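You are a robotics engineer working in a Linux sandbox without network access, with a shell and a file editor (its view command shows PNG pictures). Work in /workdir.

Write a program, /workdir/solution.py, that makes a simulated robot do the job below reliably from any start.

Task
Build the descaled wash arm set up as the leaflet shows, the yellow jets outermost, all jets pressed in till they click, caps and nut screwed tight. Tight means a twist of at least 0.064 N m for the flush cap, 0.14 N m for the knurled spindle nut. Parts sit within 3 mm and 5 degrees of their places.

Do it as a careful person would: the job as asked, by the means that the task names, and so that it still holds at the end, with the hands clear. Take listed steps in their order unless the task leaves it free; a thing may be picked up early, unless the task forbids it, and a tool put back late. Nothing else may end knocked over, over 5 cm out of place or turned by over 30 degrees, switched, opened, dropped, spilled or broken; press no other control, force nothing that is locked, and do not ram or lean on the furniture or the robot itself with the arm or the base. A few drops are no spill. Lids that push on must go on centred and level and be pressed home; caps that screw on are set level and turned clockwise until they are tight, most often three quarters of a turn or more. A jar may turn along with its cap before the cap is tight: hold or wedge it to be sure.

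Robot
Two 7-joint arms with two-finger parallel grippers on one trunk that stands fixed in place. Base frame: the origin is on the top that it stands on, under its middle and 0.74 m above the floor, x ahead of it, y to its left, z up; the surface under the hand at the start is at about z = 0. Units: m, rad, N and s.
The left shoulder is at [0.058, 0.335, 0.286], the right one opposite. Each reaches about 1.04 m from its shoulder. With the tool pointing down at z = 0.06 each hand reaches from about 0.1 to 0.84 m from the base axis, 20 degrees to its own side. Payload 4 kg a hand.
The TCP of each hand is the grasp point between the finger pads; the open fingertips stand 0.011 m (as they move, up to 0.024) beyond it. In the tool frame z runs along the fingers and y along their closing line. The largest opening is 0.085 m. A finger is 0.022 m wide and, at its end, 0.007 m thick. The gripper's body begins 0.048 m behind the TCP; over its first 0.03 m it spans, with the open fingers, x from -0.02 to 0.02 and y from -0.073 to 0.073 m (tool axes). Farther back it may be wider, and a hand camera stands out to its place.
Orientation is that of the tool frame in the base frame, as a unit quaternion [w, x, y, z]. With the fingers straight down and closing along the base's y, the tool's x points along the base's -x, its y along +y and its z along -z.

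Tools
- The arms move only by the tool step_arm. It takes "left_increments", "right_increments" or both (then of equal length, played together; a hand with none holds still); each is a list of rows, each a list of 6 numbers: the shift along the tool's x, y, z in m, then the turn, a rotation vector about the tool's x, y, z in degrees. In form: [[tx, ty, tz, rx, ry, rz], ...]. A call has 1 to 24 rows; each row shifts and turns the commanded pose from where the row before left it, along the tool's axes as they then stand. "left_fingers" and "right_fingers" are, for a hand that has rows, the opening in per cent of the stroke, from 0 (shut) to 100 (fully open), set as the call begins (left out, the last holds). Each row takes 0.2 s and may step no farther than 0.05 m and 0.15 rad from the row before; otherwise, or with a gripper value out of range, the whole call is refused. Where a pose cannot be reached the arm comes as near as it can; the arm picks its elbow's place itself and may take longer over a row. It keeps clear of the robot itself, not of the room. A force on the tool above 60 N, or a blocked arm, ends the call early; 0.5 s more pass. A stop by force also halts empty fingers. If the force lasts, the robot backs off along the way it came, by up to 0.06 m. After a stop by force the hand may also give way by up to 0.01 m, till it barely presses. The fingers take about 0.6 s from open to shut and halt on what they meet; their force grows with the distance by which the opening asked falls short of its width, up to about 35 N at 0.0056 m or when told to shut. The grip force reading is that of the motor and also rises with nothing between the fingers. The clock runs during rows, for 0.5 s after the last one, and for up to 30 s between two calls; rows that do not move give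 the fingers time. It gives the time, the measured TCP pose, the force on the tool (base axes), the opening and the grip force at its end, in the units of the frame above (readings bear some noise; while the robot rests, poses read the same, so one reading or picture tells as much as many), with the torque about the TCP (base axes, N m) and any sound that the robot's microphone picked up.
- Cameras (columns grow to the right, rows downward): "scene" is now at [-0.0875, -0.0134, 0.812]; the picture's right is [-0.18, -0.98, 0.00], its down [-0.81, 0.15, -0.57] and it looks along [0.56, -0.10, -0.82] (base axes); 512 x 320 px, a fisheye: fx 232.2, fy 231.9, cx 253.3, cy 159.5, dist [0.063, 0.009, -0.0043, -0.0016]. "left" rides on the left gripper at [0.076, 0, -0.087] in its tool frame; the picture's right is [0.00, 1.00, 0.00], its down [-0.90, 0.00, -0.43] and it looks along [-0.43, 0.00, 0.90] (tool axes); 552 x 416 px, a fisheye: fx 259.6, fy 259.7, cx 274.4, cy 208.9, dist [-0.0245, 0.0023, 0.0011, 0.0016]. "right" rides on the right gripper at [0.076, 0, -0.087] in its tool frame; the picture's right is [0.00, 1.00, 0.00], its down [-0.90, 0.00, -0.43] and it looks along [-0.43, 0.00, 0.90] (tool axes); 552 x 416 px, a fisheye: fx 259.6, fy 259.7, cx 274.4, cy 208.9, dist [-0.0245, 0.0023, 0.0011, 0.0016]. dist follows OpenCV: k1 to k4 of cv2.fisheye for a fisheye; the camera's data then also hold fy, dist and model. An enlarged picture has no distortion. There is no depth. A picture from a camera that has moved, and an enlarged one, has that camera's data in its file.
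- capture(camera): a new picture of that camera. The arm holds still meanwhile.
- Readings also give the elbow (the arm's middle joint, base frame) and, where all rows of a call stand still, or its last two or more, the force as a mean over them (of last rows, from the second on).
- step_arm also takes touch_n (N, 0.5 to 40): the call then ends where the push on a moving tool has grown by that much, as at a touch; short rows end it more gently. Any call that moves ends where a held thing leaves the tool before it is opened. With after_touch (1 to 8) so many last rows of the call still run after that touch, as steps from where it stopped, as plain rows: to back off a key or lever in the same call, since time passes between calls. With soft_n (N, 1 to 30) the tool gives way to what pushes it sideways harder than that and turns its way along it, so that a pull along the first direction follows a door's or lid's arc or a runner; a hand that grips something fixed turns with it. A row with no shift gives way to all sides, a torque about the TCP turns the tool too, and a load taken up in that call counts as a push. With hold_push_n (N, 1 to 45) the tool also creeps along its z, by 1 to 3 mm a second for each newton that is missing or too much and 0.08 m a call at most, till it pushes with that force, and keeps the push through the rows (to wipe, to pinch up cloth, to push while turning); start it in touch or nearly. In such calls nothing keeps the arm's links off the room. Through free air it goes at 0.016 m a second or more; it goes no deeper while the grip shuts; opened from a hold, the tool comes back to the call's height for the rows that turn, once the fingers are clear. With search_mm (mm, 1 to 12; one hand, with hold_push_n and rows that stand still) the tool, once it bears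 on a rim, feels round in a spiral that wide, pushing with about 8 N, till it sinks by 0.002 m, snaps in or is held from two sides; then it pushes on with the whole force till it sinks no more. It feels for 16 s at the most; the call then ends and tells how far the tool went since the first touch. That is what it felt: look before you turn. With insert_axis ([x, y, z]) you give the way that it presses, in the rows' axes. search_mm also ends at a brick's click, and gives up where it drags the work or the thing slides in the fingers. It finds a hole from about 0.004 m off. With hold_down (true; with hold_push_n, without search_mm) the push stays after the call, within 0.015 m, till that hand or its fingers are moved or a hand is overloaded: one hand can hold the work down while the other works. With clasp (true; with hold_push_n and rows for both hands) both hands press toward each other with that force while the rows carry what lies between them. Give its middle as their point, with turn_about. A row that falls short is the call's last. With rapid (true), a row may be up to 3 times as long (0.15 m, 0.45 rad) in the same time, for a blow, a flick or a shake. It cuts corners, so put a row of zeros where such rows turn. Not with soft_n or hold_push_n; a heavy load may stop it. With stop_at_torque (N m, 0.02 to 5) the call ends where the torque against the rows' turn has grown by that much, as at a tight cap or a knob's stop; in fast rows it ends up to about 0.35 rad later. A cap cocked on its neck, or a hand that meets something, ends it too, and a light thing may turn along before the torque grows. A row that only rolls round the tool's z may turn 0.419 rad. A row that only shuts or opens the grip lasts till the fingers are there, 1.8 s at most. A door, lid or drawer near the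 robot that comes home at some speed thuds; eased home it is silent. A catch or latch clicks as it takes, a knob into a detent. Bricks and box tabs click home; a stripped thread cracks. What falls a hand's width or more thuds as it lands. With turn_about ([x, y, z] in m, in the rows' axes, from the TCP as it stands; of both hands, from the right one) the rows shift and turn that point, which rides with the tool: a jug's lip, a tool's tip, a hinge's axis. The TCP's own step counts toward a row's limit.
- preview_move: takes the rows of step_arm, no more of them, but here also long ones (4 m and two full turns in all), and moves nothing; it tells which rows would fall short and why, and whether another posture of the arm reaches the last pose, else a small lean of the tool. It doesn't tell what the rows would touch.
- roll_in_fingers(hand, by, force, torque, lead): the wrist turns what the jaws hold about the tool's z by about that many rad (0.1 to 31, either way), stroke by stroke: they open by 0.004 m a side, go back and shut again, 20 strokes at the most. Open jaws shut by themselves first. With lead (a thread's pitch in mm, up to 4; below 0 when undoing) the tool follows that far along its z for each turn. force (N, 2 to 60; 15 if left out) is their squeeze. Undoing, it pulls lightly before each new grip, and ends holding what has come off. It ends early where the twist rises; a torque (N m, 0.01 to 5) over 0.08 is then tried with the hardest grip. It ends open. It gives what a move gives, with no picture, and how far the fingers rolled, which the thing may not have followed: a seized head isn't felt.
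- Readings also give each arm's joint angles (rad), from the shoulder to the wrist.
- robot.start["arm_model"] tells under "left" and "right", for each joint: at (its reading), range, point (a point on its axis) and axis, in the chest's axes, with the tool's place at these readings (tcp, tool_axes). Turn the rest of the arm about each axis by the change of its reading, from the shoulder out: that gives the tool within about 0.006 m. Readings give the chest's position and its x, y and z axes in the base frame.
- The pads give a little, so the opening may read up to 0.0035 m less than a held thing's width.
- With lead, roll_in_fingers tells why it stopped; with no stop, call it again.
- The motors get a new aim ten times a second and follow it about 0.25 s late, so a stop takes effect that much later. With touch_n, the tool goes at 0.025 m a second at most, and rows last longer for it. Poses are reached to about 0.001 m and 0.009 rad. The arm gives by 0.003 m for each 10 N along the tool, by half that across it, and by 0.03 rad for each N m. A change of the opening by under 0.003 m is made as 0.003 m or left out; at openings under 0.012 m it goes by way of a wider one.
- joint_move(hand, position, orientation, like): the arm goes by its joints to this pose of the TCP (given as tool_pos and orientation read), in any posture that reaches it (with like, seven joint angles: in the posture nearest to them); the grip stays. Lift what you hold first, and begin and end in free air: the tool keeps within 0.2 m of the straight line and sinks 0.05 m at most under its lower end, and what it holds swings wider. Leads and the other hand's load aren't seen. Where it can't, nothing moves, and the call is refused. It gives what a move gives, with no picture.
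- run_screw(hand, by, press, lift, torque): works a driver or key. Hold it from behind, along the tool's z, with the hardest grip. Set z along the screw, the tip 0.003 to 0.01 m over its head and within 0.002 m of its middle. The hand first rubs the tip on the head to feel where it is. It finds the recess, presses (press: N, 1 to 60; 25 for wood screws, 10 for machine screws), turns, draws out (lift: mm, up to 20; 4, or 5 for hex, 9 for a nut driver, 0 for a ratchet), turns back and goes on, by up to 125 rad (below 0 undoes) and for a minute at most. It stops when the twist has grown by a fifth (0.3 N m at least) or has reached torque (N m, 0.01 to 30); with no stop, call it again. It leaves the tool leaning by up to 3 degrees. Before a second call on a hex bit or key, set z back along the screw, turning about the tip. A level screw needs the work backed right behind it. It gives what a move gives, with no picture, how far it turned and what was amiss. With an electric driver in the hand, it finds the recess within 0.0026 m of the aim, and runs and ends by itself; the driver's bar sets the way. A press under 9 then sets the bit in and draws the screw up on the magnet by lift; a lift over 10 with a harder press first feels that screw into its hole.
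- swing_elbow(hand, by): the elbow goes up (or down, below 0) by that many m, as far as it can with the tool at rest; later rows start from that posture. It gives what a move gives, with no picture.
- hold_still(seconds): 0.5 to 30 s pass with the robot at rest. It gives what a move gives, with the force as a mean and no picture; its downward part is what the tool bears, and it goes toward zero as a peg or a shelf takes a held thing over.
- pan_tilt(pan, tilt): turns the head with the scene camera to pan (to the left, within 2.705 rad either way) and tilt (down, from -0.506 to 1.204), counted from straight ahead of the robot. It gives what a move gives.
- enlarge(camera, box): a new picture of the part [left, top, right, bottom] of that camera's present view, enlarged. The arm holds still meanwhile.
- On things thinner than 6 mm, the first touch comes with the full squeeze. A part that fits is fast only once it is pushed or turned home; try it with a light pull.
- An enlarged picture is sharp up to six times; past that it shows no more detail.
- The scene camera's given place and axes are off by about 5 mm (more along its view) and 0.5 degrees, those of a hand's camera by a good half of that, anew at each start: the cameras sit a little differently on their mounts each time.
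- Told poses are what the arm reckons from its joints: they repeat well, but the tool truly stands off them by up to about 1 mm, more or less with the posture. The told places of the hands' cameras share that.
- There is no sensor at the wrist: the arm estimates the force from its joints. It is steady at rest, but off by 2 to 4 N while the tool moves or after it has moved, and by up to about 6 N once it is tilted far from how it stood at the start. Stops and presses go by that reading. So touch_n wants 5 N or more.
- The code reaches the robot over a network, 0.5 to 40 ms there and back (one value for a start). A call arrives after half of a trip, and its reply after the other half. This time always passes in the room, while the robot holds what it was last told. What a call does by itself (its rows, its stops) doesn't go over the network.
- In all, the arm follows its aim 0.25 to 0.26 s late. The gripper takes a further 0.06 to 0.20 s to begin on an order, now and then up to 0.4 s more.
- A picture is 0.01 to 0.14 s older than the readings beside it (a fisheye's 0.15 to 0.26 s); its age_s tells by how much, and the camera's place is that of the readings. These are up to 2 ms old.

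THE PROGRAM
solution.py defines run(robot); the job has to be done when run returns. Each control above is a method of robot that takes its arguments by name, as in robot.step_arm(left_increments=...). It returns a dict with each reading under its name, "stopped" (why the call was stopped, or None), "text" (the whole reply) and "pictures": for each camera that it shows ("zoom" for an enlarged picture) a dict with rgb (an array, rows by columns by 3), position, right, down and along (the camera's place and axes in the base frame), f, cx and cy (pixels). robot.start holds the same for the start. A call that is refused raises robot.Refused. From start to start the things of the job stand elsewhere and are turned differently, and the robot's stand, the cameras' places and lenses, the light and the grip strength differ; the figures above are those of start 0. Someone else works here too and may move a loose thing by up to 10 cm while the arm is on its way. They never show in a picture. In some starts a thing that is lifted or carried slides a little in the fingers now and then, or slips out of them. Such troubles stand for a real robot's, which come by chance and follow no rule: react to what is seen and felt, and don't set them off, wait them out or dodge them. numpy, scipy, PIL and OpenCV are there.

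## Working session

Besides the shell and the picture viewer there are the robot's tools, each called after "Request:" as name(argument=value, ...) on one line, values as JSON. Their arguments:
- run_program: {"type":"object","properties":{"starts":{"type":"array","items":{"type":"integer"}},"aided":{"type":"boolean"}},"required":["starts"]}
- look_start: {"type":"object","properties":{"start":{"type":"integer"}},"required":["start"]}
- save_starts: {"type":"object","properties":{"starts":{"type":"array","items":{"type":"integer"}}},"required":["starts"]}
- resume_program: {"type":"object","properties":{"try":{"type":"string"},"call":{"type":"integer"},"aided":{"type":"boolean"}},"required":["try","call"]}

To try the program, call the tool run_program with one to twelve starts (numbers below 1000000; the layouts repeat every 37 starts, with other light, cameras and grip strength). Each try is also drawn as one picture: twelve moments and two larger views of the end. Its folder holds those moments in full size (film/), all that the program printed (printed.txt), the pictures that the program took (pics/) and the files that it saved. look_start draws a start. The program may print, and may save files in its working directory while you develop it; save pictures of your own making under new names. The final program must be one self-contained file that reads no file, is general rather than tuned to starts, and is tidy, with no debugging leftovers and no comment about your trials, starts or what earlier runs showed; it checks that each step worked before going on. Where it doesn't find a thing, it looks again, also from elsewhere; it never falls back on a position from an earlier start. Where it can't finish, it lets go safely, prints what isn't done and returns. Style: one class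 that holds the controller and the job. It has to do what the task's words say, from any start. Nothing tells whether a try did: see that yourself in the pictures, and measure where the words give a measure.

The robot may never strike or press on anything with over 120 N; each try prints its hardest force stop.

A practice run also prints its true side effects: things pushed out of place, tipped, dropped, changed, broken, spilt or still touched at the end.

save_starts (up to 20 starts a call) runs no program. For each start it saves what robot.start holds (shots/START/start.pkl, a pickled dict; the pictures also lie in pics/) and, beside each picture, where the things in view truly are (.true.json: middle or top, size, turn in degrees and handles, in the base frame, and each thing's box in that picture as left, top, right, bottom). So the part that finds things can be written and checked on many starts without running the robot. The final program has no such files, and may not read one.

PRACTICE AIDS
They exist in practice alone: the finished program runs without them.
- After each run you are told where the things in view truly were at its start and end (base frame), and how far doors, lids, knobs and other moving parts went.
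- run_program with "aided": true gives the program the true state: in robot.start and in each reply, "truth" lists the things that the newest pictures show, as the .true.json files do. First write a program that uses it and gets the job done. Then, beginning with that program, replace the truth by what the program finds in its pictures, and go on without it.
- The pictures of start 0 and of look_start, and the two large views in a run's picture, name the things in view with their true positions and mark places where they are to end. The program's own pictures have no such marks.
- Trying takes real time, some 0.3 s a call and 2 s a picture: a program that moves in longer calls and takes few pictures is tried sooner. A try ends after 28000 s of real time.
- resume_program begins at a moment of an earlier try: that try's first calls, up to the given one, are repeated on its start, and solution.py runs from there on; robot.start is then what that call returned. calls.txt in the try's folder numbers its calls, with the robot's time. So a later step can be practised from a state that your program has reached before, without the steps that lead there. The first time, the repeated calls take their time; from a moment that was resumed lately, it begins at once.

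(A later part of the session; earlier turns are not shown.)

Request:
run_program(starts=[25,26,27,28,29,30,31,32,33,34,35,36], aided=false)

```text
start 25: the program ran to its end; ended at 2760 s after 1436 calls; force stops 0; side effects: none; picture: runs/040_start25/film.png
truly, at the start (base frame, m): wide wash arm middle [0.358, -0.02, 0.029], turned -90.0 degrees; thin rinse arm middle [0.428, -0.02, 0.026], turned -90.0 degrees; thrust washer middle [0.066, 0.127, 0.004], turned -161.0 degrees; thrust washer middle [0.434, 0.289, 0.012], turned 154.0 degrees; hub bush middle [0.246, 0.023, 0.024], turned 134.0 degrees; hub bush middle [0.251, 0.358, 0.022], turned 68.0 degrees; hub spacer middle [0.157, 0.133, 0.012], turned 135.0 degrees; drive jet middle [0.185, -0.175, 0.01], turned 84.0 degrees; wash jet middle [0.228, -0.352, 0.017], turned -101.0 degrees; wash jet middle [0.197, -0.032, 0.01], turned -60.0 degrees; wash jet middle [0.276, -0.115, 0.02], turned -133.0 degrees; wash jet middle [0.512, -0.296, 0.01], turned -79.0 degrees; drive jet middle [0.475, -0.198, 0.01], turned -48.0 degrees; flush cap middle [0.476, -0.356, 0.017], turned -64.0 degrees; flush cap middle [0.152, -0.253, 0.009], turned -36.0 degrees; knurled spindle nut middle [0.582, 0.228, 0.011], turned 179.0 degrees
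truly, at the end (base frame, m): wide wash arm middle [0.26, -0.02, 0.053], turned -90.0 degrees; thin rinse arm middle [0.26, -0.021, 0.107], turned -90.0 degrees; thrust washer middle [0.26, -0.02, 0.034], turned 150.0 degrees; thrust washer middle [0.26, -0.02, 0.132], turned 96.0 degrees; hub bush middle [0.26, -0.02, 0.058], turned 149.0 degrees; hub bush middle [0.26, -0.021, 0.115], turned 39.0 degrees; hub spacer middle [0.26, -0.019, 0.083], turned 105.0 degrees; drive jet middle [0.26, -0.152, 0.072], turned -180.0 degrees; wash jet middle [0.26, 0.032, 0.072], turned 11.0 degrees; wash jet middle [0.26, 0.072, 0.072], turned -109.0 degrees; wash jet middle [0.26, -0.072, 0.072], turned -86.0 degrees; wash jet middle [0.26, -0.112, 0.072], turned -19.0 degrees; drive jet middle [0.261, 0.112, 0.072], turned 104.0 degrees; flush cap middle [0.259, -0.198, 0.067], turned -18.0 degrees; flush cap middle [0.261, 0.158, 0.067], turned -71.0 degrees; knurled spindle nut middle [0.26, -0.02, 0.148], turned -151.0 degrees
fitting the red jet: the red jet slipped out of the fingers
fitting the yellow jet: the fingers met something beside the yellow jet
fitting the yellow jet: the yellow jet slipped out of the fingers
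fitting the thin arm: the thin arm may have moved
The wash arm set is built.

start 26: the program ran to its end; ended at 2525 s after 1337 calls; force stops 0; side effects: none; picture: runs/040_start26/film.png
truly, at the start (base frame, m): wide wash arm middle [0.347, -0.103, 0.029], turned -91.0 degrees; thin rinse arm middle [0.417, -0.104, 0.026], turned -91.0 degrees; thrust washer middle [0.144, 0.223, 0.004], turned -12.0 degrees; thrust washer middle [0.086, 0.082, 0.004], turned -93.0 degrees; hub bush middle [0.362, 0.324, 0.014], turned 119.0 degrees; hub bush middle [0.271, -0.023, 0.024], turned -123.0 degrees; hub spacer middle [0.16, -0.123, 0.012], turned 96.0 degrees; drive jet middle [0.479, -0.318, 0.01], turned -166.0 degrees; wash jet middle [0.274, -0.37, 0.01], turned -67.0 degrees; wash jet middle [0.364, -0.538, 0.009], turned -179.0 degrees; wash jet middle [0.196, -0.528, 0.01], turned 27.0 degrees; wash jet middle [0.175, -0.438, 0.01], turned -33.0 degrees; drive jet middle [0.271, -0.179, 0.02], turned 54.0 degrees; flush cap middle [0.102, -0.24, 0.009], turned 4.0 degrees; flush cap middle [0.391, -0.429, 0.017], turned -42.0 degrees; knurled spindle nut middle [0.332, 0.21, 0.019], turned 179.0 degrees
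truly, at the end (base frame, m): wide wash arm middle [0.26, -0.119, 0.053], turned -90.0 degrees; thin rinse arm middle [0.26, -0.12, 0.107], turned -90.0 degrees; thrust washer middle [0.259, -0.12, 0.132], turned 81.0 degrees; thrust washer middle [0.26, -0.12, 0.034], turned -135.0 degrees; hub bush middle [0.26, -0.12, 0.058], turned 14.0 degrees; hub bush middle [0.261, -0.12, 0.115], turned 166.0 degrees; hub spacer middle [0.26, -0.12, 0.083], turned 110.0 degrees; drive jet middle [0.26, -0.251, 0.072], turned -15.0 degrees; wash jet middle [0.26, -0.171, 0.072], turned -45.0 degrees; wash jet middle [0.26, -0.027, 0.072], turned -154.0 degrees; wash jet middle [0.26, -0.211, 0.072], turned -30.0 degrees; wash jet middle [0.26, -0.067, 0.072], turned 1.0 degrees; drive jet middle [0.261, 0.013, 0.072], turned 7.0 degrees; flush cap middle [0.26, -0.297, 0.067], turned 28.0 degrees; flush cap middle [0.261, 0.059, 0.067], turned 19.0 degrees; knurled spindle nut middle [0.26, -0.12, 0.148], turned 122.0 degrees
fitting the wide arm: the bush slipped out of the fingers
fitting the thin arm: the thin arm does not sit right
fitting the bush: the bush slipped out of the fingers
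The wash arm set is built.

start 27: the program ran to its end; ended at 2322 s after 1193 calls; force stops 0; side effects: none; picture: runs/040_start27/film.png
truly, at the start (base frame, m): wide wash arm middle [0.431, 0.089, 0.029], turned -80.0 degrees; thin rinse arm middle [0.175, 0.272, 0.012], turned 93.0 degrees; thrust washer middle [0.608, 0.348, 0.004], turned -1.0 degrees; thrust washer middle [0.485, 0.268, 0.004], turned -180.0 degrees; hub bush middle [0.18, 0.501, 0.014], turned -124.0 degrees; hub bush middle [0.543, 0.333, 0.014], turned 7.0 degrees; hub spacer middle [0.408, 0.511, 0.012], turned -148.0 degrees; drive jet middle [0.302, -0.359, 0.01], turned -87.0 degrees; wash jet middle [0.459, -0.258, 0.017], turned 170.0 degrees; wash jet middle [0.207, 0.101, 0.009], turned 7.0 degrees; wash jet middle [0.171, -0.21, 0.01], turned -38.0 degrees; wash jet middle [0.399, -0.165, 0.011], turned 115.0 degrees; drive jet middle [0.372, -0.326, 0.01], turned -137.0 degrees; flush cap middle [0.51, -0.168, 0.014], turned -27.0 degrees; flush cap middle [0.257, -0.184, 0.013], turned -128.0 degrees; knurled spindle nut middle [0.324, 0.246, 0.011], turned -168.0 degrees
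truly, at the end (base frame, m): wide wash arm middle [0.26, 0.081, 0.053], turned -90.0 degrees; thin rinse arm middle [0.26, 0.08, 0.107], turned 90.0 degrees; thrust washer middle [0.26, 0.08, 0.132], turned -81.0 degrees; thrust washer middle [0.26, 0.08, 0.034], turned 99.0 degrees; hub bush middle [0.261, 0.08, 0.115], turned 71.0 degrees; hub bush middle [0.26, 0.08, 0.058], turned -52.0 degrees; hub spacer middle [0.26, 0.08, 0.083], turned -179.0 degrees; drive jet middle [0.26, 0.213, 0.072], turned 162.0 degrees; wash jet middle [0.26, -0.011, 0.072], turned -33.0 degrees; wash jet middle [0.26, 0.173, 0.072], turned -175.0 degrees; wash jet middle [0.26, 0.133, 0.072], turned 0.0 degrees; wash jet middle [0.26, 0.029, 0.072], turned -49.0 degrees; drive jet middle [0.26, -0.051, 0.072], turned 92.0 degrees; flush cap middle [0.26, 0.259, 0.067], turned 147.0 degrees; flush cap middle [0.26, -0.097, 0.067], turned -29.0 degrees; knurled spindle nut middle [0.26, 0.08, 0.148], turned 162.0 degrees
The wash arm set is built.

start 28: the program ran to its end; ended at 2401 s after 1332 calls; force stops 0; side effects: none; picture: runs/040_start28/film.png
truly, at the start (base frame, m): wide wash arm middle [0.322, -0.051, 0.029], turned -95.0 degrees; thin rinse arm middle [0.392, -0.057, 0.026], turned -95.0 degrees; thrust washer middle [0.216, 0.007, 0.014], turned -19.0 degrees; thrust washer middle [0.187, 0.121, 0.014], turned -61.0 degrees; hub bush middle [0.407, 0.336, 0.014], turned 119.0 degrees; hub bush middle [0.457, 0.223, 0.014], turned -156.0 degrees; hub spacer middle [0.275, 0.217, 0.02], turned 123.0 degrees; drive jet middle [0.106, -0.192, 0.01], turned 116.0 degrees; wash jet middle [0.203, -0.498, 0.01], turned -127.0 degrees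; wash jet middle [0.295, -0.477, 0.01], turned 133.0 degrees; wash jet middle [0.146, -0.25, 0.01], turned -46.0 degrees; wash jet middle [0.188, -0.261, 0.02], turned 35.0 degrees; drive jet middle [0.186, -0.097, 0.02], turned -76.0 degrees; flush cap middle [0.163, -0.167, 0.014], turned -147.0 degrees; flush cap middle [0.492, -0.373, 0.009], turned -82.0 degrees; knurled spindle nut middle [0.057, 0.237, 0.011], turned 66.0 degrees
truly, at the end (base frame, m): wide wash arm middle [0.21, -0.07, 0.053], turned -90.0 degrees; thin rinse arm middle [0.211, -0.07, 0.107], turned -90.0 degrees; thrust washer middle [0.21, -0.07, 0.034], turned -28.0 degrees; thrust washer middle [0.464, -0.107, 0.014], turned 107.0 degrees; hub bush middle [0.21, -0.07, 0.115], turned 14.0 degrees; hub bush middle [0.21, -0.07, 0.058], turned 159.0 degrees; hub spacer middle [0.21, -0.07, 0.083], turned 33.0 degrees; drive jet middle [0.209, -0.202, 0.072], turned -31.0 degrees; wash jet middle [0.21, -0.122, 0.072], turned -45.0 degrees; wash jet middle [0.21, -0.018, 0.072], turned 30.0 degrees; wash jet middle [0.21, 0.022, 0.072], turned -145.0 degrees; wash jet middle [0.21, -0.162, 0.072], turned 8.0 degrees; drive jet middle [0.21, 0.062, 0.072], turned 40.0 degrees; flush cap middle [0.209, -0.248, 0.067], turned -14.0 degrees; flush cap middle [0.21, 0.108, 0.067], turned 80.0 degrees; knurled spindle nut middle [0.057, 0.237, 0.011], turned 66.0 degrees
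fitting the red jet: the red jet slipped out of the fingers
fitting the washer: the right hand was stopped
fitting the washer: the washer slipped out of the fingers
fitting the washer: no washer is found that a hand can take
fitting the washer: no washer is found that a hand can take
fitting the washer: no washer is found that a hand can take
fitting the washer: no washer is found that a hand can take
fitting the washer: no washer is found that a hand can take
fitting the washer: no washer is found that a hand can take
fitting the washer: no washer is found that a hand can take
fitting the washer: no washer is found that a hand can take
Not done: fitting the washer does not work. Still to be fitted: washer, nut.

start 29: the program ran to its end; ended at 2474 s after 1311 calls; force stops 0; side effects: none; picture: runs/040_start29/film.png
truly, at the start (base frame, m): wide wash arm middle [0.358, -0.017, 0.029], turned -85.0 degrees; thin rinse arm middle [0.428, -0.011, 0.026], turned -85.0 degrees; thrust washer middle [0.172, 0.254, 0.004], turned 2.0 degrees; thrust washer middle [0.461, 0.24, 0.012], turned 14.0 degrees; hub bush middle [0.158, 0.033, 0.014], turned 103.0 degrees; hub bush middle [0.282, 0.44, 0.014], turned 157.0 degrees; hub spacer middle [0.111, 0.064, 0.012], turned 168.0 degrees; drive jet middle [0.194, -0.298, 0.01], turned 123.0 degrees; wash jet middle [0.235, -0.041, 0.02], turned -90.0 degrees; wash jet middle [0.191, -0.053, 0.01], turned -12.0 degrees; wash jet middle [0.165, -0.392, 0.01], turned 9.0 degrees; wash jet middle [0.355, -0.237, 0.01], turned 133.0 degrees; drive jet middle [0.201, -0.199, 0.01], turned -128.0 degrees; flush cap middle [0.584, -0.302, 0.009], turned -29.0 degrees; flush cap middle [0.104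, -0.217, 0.009], turned -13.0 degrees; knurled spindle nut middle [0.509, 0.355, 0.016], turned 162.0 degrees
truly, at the end (base frame, m): wide wash arm middle [0.26, -0.02, 0.053], turned -90.0 degrees; thin rinse arm middle [0.26, -0.021, 0.107], turned -90.0 degrees; thrust washer middle [0.26, -0.02, 0.034], turned 81.0 degrees; thrust washer middle [0.26, -0.02, 0.132], turned -46.0 degrees; hub bush middle [0.26, -0.02, 0.115], turned 180.0 degrees; hub bush middle [0.26, -0.021, 0.058], turned 52.0 degrees; hub spacer middle [0.26, -0.02, 0.083], turned 153.0 degrees; drive jet middle [0.259, -0.152, 0.072], turned -162.0 degrees; wash jet middle [0.26, -0.072, 0.072], turned -55.0 degrees; wash jet middle [0.26, 0.072, 0.072], turned 38.0 degrees; wash jet middle [0.26, -0.112, 0.072], turned -27.0 degrees; wash jet middle [0.26, 0.032, 0.072], turned 100.0 degrees; drive jet middle [0.261, 0.112, 0.072], turned 53.0 degrees; flush cap middle [0.259, -0.198, 0.067], turned 94.0 degrees; flush cap middle [0.261, 0.158, 0.067], turned 124.0 degrees; knurled spindle nut middle [0.26, -0.02, 0.148], turned 94.0 degrees
fitting the yellow jet: the fingers met something beside the yellow jet
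fitting the bush: the fingers missed the bush
The wash arm set is built.

start 30: the program ran to its end; ended at 2548 s after 1356 calls; force stops 0; side effects: none; picture: runs/040_start30/film.png
truly, at the start (base frame, m): wide wash arm middle [0.388, -0.115, 0.029], turned -91.0 degrees; thin rinse arm middle [0.458, -0.117, 0.026], turned -91.0 degrees; thrust washer middle [0.42, 0.152, 0.012], turned 70.0 degrees; thrust washer middle [0.095, -0.041, 0.004], turned -68.0 degrees; hub bush middle [0.194, -0.074, 0.014], turned -136.0 degrees; hub bush middle [0.327, 0.131, 0.022], turned -151.0 degrees; hub spacer middle [0.149, 0.237, 0.012], turned -96.0 degrees; drive jet middle [0.18, -0.303, 0.01], turned -90.0 degrees; wash jet middle [0.34, -0.224, 0.009], turned 130.0 degrees; wash jet middle [0.4, -0.51, 0.01], turned -143.0 degrees; wash jet middle [0.324, -0.398, 0.018], turned -54.0 degrees; wash jet middle [0.255, -0.304, 0.02], turned -169.0 degrees; drive jet middle [0.256, -0.03, 0.02], turned -35.0 degrees; flush cap middle [0.519, -0.498, 0.009], turned 123.0 degrees; flush cap middle [0.485, -0.347, 0.009], turned -119.0 degrees; knurled spindle nut middle [0.377, 0.321, 0.011], turned 77.0 degrees
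truly, at the end (base frame, m): wide wash arm middle [0.26, -0.121, 0.053], turned -90.0 degrees; thin rinse arm middle [0.26, -0.12, 0.107], turned -90.0 degrees; thrust washer middle [0.26, -0.12, 0.132], turned 12.0 degrees; thrust washer middle [0.26, -0.12, 0.034], turned -48.0 degrees; hub bush middle [0.26, -0.12, 0.058], turned -149.0 degrees; hub bush middle [0.26, -0.12, 0.115], turned 179.0 degrees; hub spacer middle [0.26, -0.12, 0.083], turned 23.0 degrees; drive jet middle [0.261, 0.011, 0.072], turned -11.0 degrees; wash jet middle [0.26, -0.173, 0.072], turned 95.0 degrees; wash jet middle [0.26, -0.029, 0.072], turned 40.0 degrees; wash jet middle [0.26, -0.213, 0.072], turned -56.0 degrees; wash jet middle [0.26, -0.069, 0.072], turned 6.0 degrees; drive jet middle [0.259, -0.253, 0.072], turned -12.0 degrees; flush cap middle [0.261, 0.057, 0.067], turned -127.0 degrees; flush cap middle [0.259, -0.299, 0.067], turned -60.0 degrees; knurled spindle nut middle [0.26, -0.12, 0.148], turned -8.0 degrees
fitting the washer: the washer is not where it was
fitting the wide arm: the fingers met something beside the yellow jet
The wash arm set is built.

start 31: the program ran to its end; ended at 2725 s after 1418 calls; force stops 0; side effects: none; picture: runs/040_start31/film.png
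truly, at the start (base frame, m): wide wash arm middle [0.362, -0.112, 0.029], turned -91.0 degrees; thin rinse arm middle [0.432, -0.114, 0.026], turned -91.0 degrees; thrust washer middle [0.225, 0.082, 0.011], turned -68.0 degrees; thrust washer middle [0.082, -0.029, 0.004], turned 13.0 degrees; hub bush middle [0.155, 0.145, 0.014], turned 109.0 degrees; hub bush middle [0.28, 0.281, 0.014], turned -35.0 degrees; hub spacer middle [0.278, 0.058, 0.022], turned -60.0 degrees; drive jet middle [0.285, -0.291, 0.02], turned -15.0 degrees; wash jet middle [0.441, -0.461, 0.018], turned 50.0 degrees; wash jet middle [0.286, -0.048, 0.02], turned -34.0 degrees; wash jet middle [0.159, -0.341, 0.01], turned 80.0 degrees; wash jet middle [0.255, -0.188, 0.02], turned 165.0 degrees; drive jet middle [0.169, -0.157, 0.01], turned -92.0 degrees; flush cap middle [0.267, -0.357, 0.017], turned 177.0 degrees; flush cap middle [0.188, -0.493, 0.009], turned -176.0 degrees; knurled spindle nut middle [0.435, 0.344, 0.011], turned 135.0 degrees
truly, at the end (base frame, m): wide wash arm middle [0.26, -0.12, 0.053], turned -90.0 degrees; thin rinse arm middle [0.26, -0.12, 0.107], turned -89.0 degrees; thrust washer middle [0.26, -0.12, 0.132], turned 69.0 degrees; thrust washer middle [0.26, -0.12, 0.034], turned 77.0 degrees; hub bush middle [0.26, -0.12, 0.115], turned 167.0 degrees; hub bush middle [0.26, -0.12, 0.058], turned -138.0 degrees; hub spacer middle [0.26, -0.12, 0.083], turned -48.0 degrees; drive jet middle [0.26, -0.252, 0.072], turned -46.0 degrees; wash jet middle [0.26, -0.068, 0.072], turned -1.0 degrees; wash jet middle [0.26, -0.172, 0.072], turned -22.0 degrees; wash jet middle [0.26, -0.028, 0.072], turned 38.0 degrees; wash jet middle [0.26, -0.212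, 0.072], turned -5.0 degrees; drive jet middle [0.26, 0.012, 0.072], turned 38.0 degrees; flush cap middle [0.26, -0.298, 0.067], turned 171.0 degrees; flush cap middle [0.26, 0.058, 0.067], turned -77.0 degrees; knurled spindle nut middle [0.26, -0.12, 0.148], turned 39.0 degrees
fitting the bush: the bush slipped out of the fingers
The wash arm set is built.

start 32: the program ran to its end; ended at 2252 s after 1216 calls; force stops 0; side effects: none; picture: runs/040_start32/film.png
truly, at the start (base frame, m): wide wash arm middle [0.37, -0.017, 0.029], turned -86.0 degrees; thin rinse arm middle [0.44, -0.012, 0.026], turned -86.0 degrees; thrust washer middle [0.341, 0.435, 0.004], turned 167.0 degrees; thrust washer middle [0.454, 0.236, 0.012], turned -21.0 degrees; hub bush middle [0.519, 0.246, 0.022], turned 177.0 degrees; hub bush middle [0.149, 0.026, 0.014], turned -16.0 degrees; hub spacer middle [0.323, 0.342, 0.02], turned -172.0 degrees; drive jet middle [0.477, -0.431, 0.01], turned 36.0 degrees; wash jet middle [0.216, -0.431, 0.01], turned -114.0 degrees; wash jet middle [0.302, -0.434, 0.01], turned 77.0 degrees; wash jet middle [0.281, -0.286, 0.018], turned -48.0 degrees; wash jet middle [0.448, -0.236, 0.01], turned 21.0 degrees; drive jet middle [0.157, -0.174, 0.01], turned -12.0 degrees; flush cap middle [0.57, -0.317, 0.009], turned -146.0 degrees; flush cap middle [0.121, -0.264, 0.009], turned -143.0 degrees; knurled spindle nut middle [0.124, 0.098, 0.011], turned 16.0 degrees
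truly, at the end (base frame, m): wide wash arm middle [0.26, -0.02, 0.053], turned -90.0 degrees; thin rinse arm middle [0.26, -0.02, 0.107], turned -90.0 degrees; thrust washer middle [0.26, -0.019, 0.132], turned 45.0 degrees; thrust washer middle [0.26, -0.02, 0.034], turned -91.0 degrees; hub bush middle [0.26, -0.02, 0.058], turned -93.0 degrees; hub bush middle [0.26, -0.02, 0.115], turned -99.0 degrees; hub spacer middle [0.26, -0.02, 0.083], turned 97.0 degrees; drive jet middle [0.261, 0.112, 0.072], turned -19.0 degrees; wash jet middle [0.26, -0.112, 0.072], turned -60.0 degrees; wash jet middle [0.26, 0.072, 0.072], turned 16.0 degrees; wash jet middle [0.26, -0.072, 0.072], turned -15.0 degrees; wash jet middle [0.26, 0.032, 0.072], turned -2.0 degrees; drive jet middle [0.26, -0.152, 0.072], turned -30.0 degrees; flush cap middle [0.26, -0.198, 0.067], turned -84.0 degrees; flush cap middle [0.261, 0.158, 0.067], turned 129.0 degrees; knurled spindle nut middle [0.26, -0.02, 0.148], turned 1.0 degrees
fitting the washer: the washer slipped out of the fingers
fitting the bush: the bush slipped out of the fingers
The wash arm set is built.

start 33: the program ran to its end; ended at 2272 s after 1226 calls; force stops 0; side effects: none; picture: runs/040_start33/film.png
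truly, at the start (base frame, m): wide wash arm middle [0.615, 0.367, 0.029], turned -131.0 degrees; thin rinse arm middle [0.668, 0.321, 0.026], turned -131.0 degrees; thrust washer middle [0.696, 0.697, 0.004], turned 117.0 degrees; thrust washer middle [0.479, 0.595, 0.004], turned -55.0 degrees; hub bush middle [0.733, 0.746, 0.014], turned 17.0 degrees; hub bush middle [0.712, 0.591, 0.022], turned -40.0 degrees; hub spacer middle [0.612, 0.487, 0.022], turned -65.0 degrees; drive jet middle [0.266, 0.313, 0.01], turned -48.0 degrees; wash jet middle [0.382, 0.417, 0.01], turned -54.0 degrees; wash jet middle [0.259, 0.142, 0.01], turned 176.0 degrees; wash jet middle [0.324, 0.053, 0.01], turned -166.0 degrees; wash jet middle [0.453, 0.042, 0.01], turned -50.0 degrees; drive jet middle [0.343, 0.269, 0.018], turned 93.0 degrees; flush cap middle [0.215, 0.382, 0.009], turned -21.0 degrees; flush cap middle [0.465, 0.09, 0.017], turned 54.0 degrees; knurled spindle nut middle [0.625, 0.716, 0.011], turned -72.0 degrees
truly, at the end (base frame, m): wide wash arm middle [0.524, 0.439, 0.053], turned -135.0 degrees; thin rinse arm middle [0.523, 0.438, 0.107], turned -135.0 degrees; thrust washer middle [0.523, 0.439, 0.132], turned 20.0 degrees; thrust washer middle [0.523, 0.439, 0.034], turned -65.0 degrees; hub bush middle [0.524, 0.439, 0.058], turned -74.0 degrees; hub bush middle [0.524, 0.438, 0.115], turned 37.0 degrees; hub spacer middle [0.524, 0.439, 0.083], turned -46.0 degrees; drive jet middle [0.617, 0.531, 0.072], turned 120.0 degrees; wash jet middle [0.487, 0.402, 0.072], turned 121.0 degrees; wash jet middle [0.458, 0.374, 0.072], turned -165.0 degrees; wash jet middle [0.589, 0.503, 0.072], turned 120.0 degrees; wash jet middle [0.561, 0.475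, 0.072], turned 104.0 degrees; drive jet middle [0.43, 0.346, 0.072], turned -76.0 degrees; flush cap middle [0.65, 0.564, 0.067], turned -80.0 degrees; flush cap middle [0.397, 0.313, 0.067], turned 101.0 degrees; knurled spindle nut middle [0.523, 0.438, 0.148], turned -90.0 degrees
fitting the bush: the bush does not sit right
The wash arm set is built.

start 34: the program ran to its end; ended at 2435 s after 1262 calls; force stops 0; side effects: none; picture: runs/040_start34/film.png
truly, at the start (base frame, m): wide wash arm middle [0.366, 0.064, 0.029], turned -98.0 degrees; thin rinse arm middle [0.435, 0.055, 0.026], turned -98.0 degrees; thrust washer middle [0.481, 0.417, 0.009], turned 90.0 degrees; thrust washer middle [0.277, 0.286, 0.011], turned 116.0 degrees; hub bush middle [0.361, 0.492, 0.014], turned 110.0 degrees; hub bush middle [0.327, 0.412, 0.022], turned -118.0 degrees; hub spacer middle [0.221, 0.523, 0.012], turned -169.0 degrees; drive jet middle [0.155, 0.138, 0.01], turned 37.0 degrees; wash jet middle [0.206, -0.156, 0.01], turned 12.0 degrees; wash jet middle [0.354, -0.244, 0.018], turned 157.0 degrees; wash jet middle [0.18, -0.062, 0.01], turned -111.0 degrees; wash jet middle [0.249, -0.335, 0.01], turned 8.0 degrees; drive jet middle [0.19, -0.004, 0.01], turned -141.0 degrees; flush cap middle [0.11, -0.173, 0.009], turned 142.0 degrees; flush cap middle [0.347, -0.332, 0.009], turned 115.0 degrees; knurled spindle nut middle [0.57, 0.366, 0.011], turned 10.0 degrees
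truly, at the end (base frame, m): wide wash arm middle [0.26, 0.079, 0.053], turned -90.0 degrees; thin rinse arm middle [0.261, 0.08, 0.107], turned -90.0 degrees; thrust washer middle [0.26, 0.08, 0.132], turned 1.0 degrees; thrust washer middle [0.26, 0.08, 0.034], turned -158.0 degrees; hub bush middle [0.261, 0.08, 0.115], turned -74.0 degrees; hub bush middle [0.26, 0.08, 0.058], turned -59.0 degrees; hub spacer middle [0.26, 0.08, 0.083], turned -94.0 degrees; drive jet middle [0.261, 0.211, 0.072], turned -166.0 degrees; wash jet middle [0.26, -0.013, 0.072], turned -23.0 degrees; wash jet middle [0.261, 0.171, 0.072], turned -10.0 degrees; wash jet middle [0.26, 0.027, 0.072], turned 5.0 degrees; wash jet middle [0.26, 0.131, 0.072], turned 0.0 degrees; drive jet middle [0.26, -0.053, 0.072], turned -166.0 degrees; flush cap middle [0.259, -0.099, 0.067], turned 158.0 degrees; flush cap middle [0.261, 0.257, 0.067], turned -110.0 degrees; knurled spindle nut middle [0.26, 0.08, 0.148], turned -51.0 degrees
fitting the red jet: the red jet is not where it was
fitting the bush: the bush slipped out of the fingers
The wash arm set is built.

start 35: the program ran to its end; ended at 4158 s after 2581 calls; force stops 0; side effects: none; picture: runs/040_start35/film.png
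truly, at the start (base frame, m): wide wash arm middle [0.374, -0.099, 0.029], turned -91.0 degrees; thin rinse arm middle [0.444, -0.1, 0.026], turned -91.0 degrees; thrust washer middle [0.405, 0.312, 0.004], turned 11.0 degrees; thrust washer middle [0.521, 0.143, 0.004], turned 95.0 degrees; hub bush middle [0.303, 0.291, 0.014], turned -77.0 degrees; hub bush middle [0.179, 0.142, 0.014], turned -17.0 degrees; hub spacer middle [0.476, 0.285, 0.012], turned -29.0 degrees; drive jet middle [0.327, -0.519, 0.01], turned -133.0 degrees; wash jet middle [0.323, -0.178, 0.01], turned -131.0 degrees; wash jet middle [0.488, -0.431, 0.01], turned -107.0 degrees; wash jet middle [0.201, -0.386, 0.013], turned -164.0 degrees; wash jet middle [0.188, -0.495, 0.01], turned -16.0 degrees; drive jet middle [0.479, -0.507, 0.01], turned -178.0 degrees; flush cap middle [0.32, -0.335, 0.009], turned 43.0 degrees; flush cap middle [0.431, -0.386, 0.017], turned -72.0 degrees; knurled spindle nut middle [0.654, 0.128, 0.011], turned 87.0 degrees
truly, at the end (base frame, m): wide wash arm middle [0.26, -0.12, 0.053], turned -90.0 degrees; thin rinse arm middle [0.444, -0.1, 0.026], turned -91.0 degrees; thrust washer middle [0.405, 0.312, 0.004], turned 11.0 degrees; thrust washer middle [0.26, -0.12, 0.034], turned -11.0 degrees; hub bush middle [0.303, 0.291, 0.014], turned -77.0 degrees; hub bush middle [0.26, -0.12, 0.058], turned 21.0 degrees; hub spacer middle [0.476, 0.285, 0.012], turned -29.0 degrees; drive jet middle [0.259, -0.252, 0.072], turned -61.0 degrees; wash jet middle [0.26, -0.068, 0.072], turned -24.0 degrees; wash jet middle [0.26, -0.028, 0.072], turned -10.0 degrees; wash jet middle [0.26, -0.212, 0.072], turned 119.0 degrees; wash jet middle [0.26,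 -0.172, 0.072], turned -30.0 degrees; drive jet middle [0.261, 0.012, 0.072], turned 15.0 degrees; flush cap middle [0.38, 0.06, 0.014], turned 60.0 degrees; flush cap middle [0.259, -0.298, 0.067], turned -64.0 degrees; knurled spindle nut middle [0.654, 0.128, 0.011], turned 87.0 degrees
fitting the cap: no cap is found that a hand can take
fitting the cap: no cap is found that a hand can take
fitting the cap: no cap is found that a hand can take
fitting the cap: no cap is found that a hand can take
fitting the cap: no cap is found that a hand can take
fitting the cap: no cap is found that a hand can take
fitting the cap: no cap is found that a hand can take
fitting the cap: no cap is found that a hand can take
fitting the cap: no cap is found that a hand can take
fitting the cap: no cap is found that a hand can take
Not done: fitting the cap does not work. Still to be fitted: cap, spacer, thin arm, bush, washer, nut.

start 36: the program ran to its end; ended at 2399 s after 1219 calls; force stops 0; side effects: none; picture: runs/040_start36/film.png
truly, at the start (base frame, m): wide wash arm middle [0.319, 0.079, 0.029], turned -137.0 degrees; thin rinse arm middle [0.367, 0.028, 0.026], turned -137.0 degrees; thrust washer middle [0.526, 0.485, 0.004], turned -49.0 degrees; thrust washer middle [0.291, 0.226, 0.014], turned -169.0 degrees; hub bush middle [0.628, 0.381, 0.014], turned 47.0 degrees; hub bush middle [0.67, 0.185, 0.014], turned 125.0 degrees; hub spacer middle [0.495, 0.312, 0.02], turned 99.0 degrees; drive jet middle [0.088, 0.102, 0.01], turned -129.0 degrees; wash jet middle [0.228, -0.182, 0.018], turned -179.0 degrees; wash jet middle [0.164, -0.07, 0.009], turned -113.0 degrees; wash jet middle [0.098, 0.16, 0.01], turned -98.0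 degrees; wash jet middle [0.182, 0.092, 0.02], turned -126.0 degrees; drive jet middle [0.032, -0.227, 0.01], turned 58.0 degrees; flush cap middle [0.012, 0.107, 0.009], turned 58.0 degrees; flush cap middle [-0.002, 0.218, 0.009], turned -115.0 degrees; knurled spindle nut middle [0.374, 0.485, 0.011], turned 72.0 degrees
truly, at the end (base frame, m): wide wash arm middle [0.241, 0.156, 0.053], turned -135.0 degrees; thin rinse arm middle [0.241, 0.155, 0.107], turned -135.0 degrees; thrust washer middle [0.24, 0.155, 0.132], turned -123.0 degrees; thrust washer middle [0.241, 0.156, 0.034], turned 163.0 degrees; hub bush middle [0.241, 0.155, 0.115], turned -6.0 degrees; hub bush middle [0.24, 0.156, 0.058], turned -134.0 degrees; hub spacer middle [0.24, 0.156, 0.083], turned 160.0 degrees; drive jet middle [0.334, 0.249, 0.072], turned -54.0 degrees; wash jet middle [0.306, 0.221, 0.072], turned -33.0 degrees; wash jet middle [0.175, 0.091, 0.072], turned 42.0 degrees; wash jet middle [0.204, 0.119, 0.072], turned -78.0 degrees; wash jet middle [0.277, 0.192, 0.072], turned -43.0 degrees; drive jet middle [0.147, 0.063, 0.072], turned -59.0 degrees; flush cap middle [0.114, 0.03, 0.067], turned 90.0 degrees; flush cap middle [0.367, 0.281, 0.067], turned -84.0 degrees; knurled spindle nut middle [0.24, 0.156, 0.148], turned -56.0 degrees
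fitting the cap: the cap is not where it was
The wash arm set is built.
```

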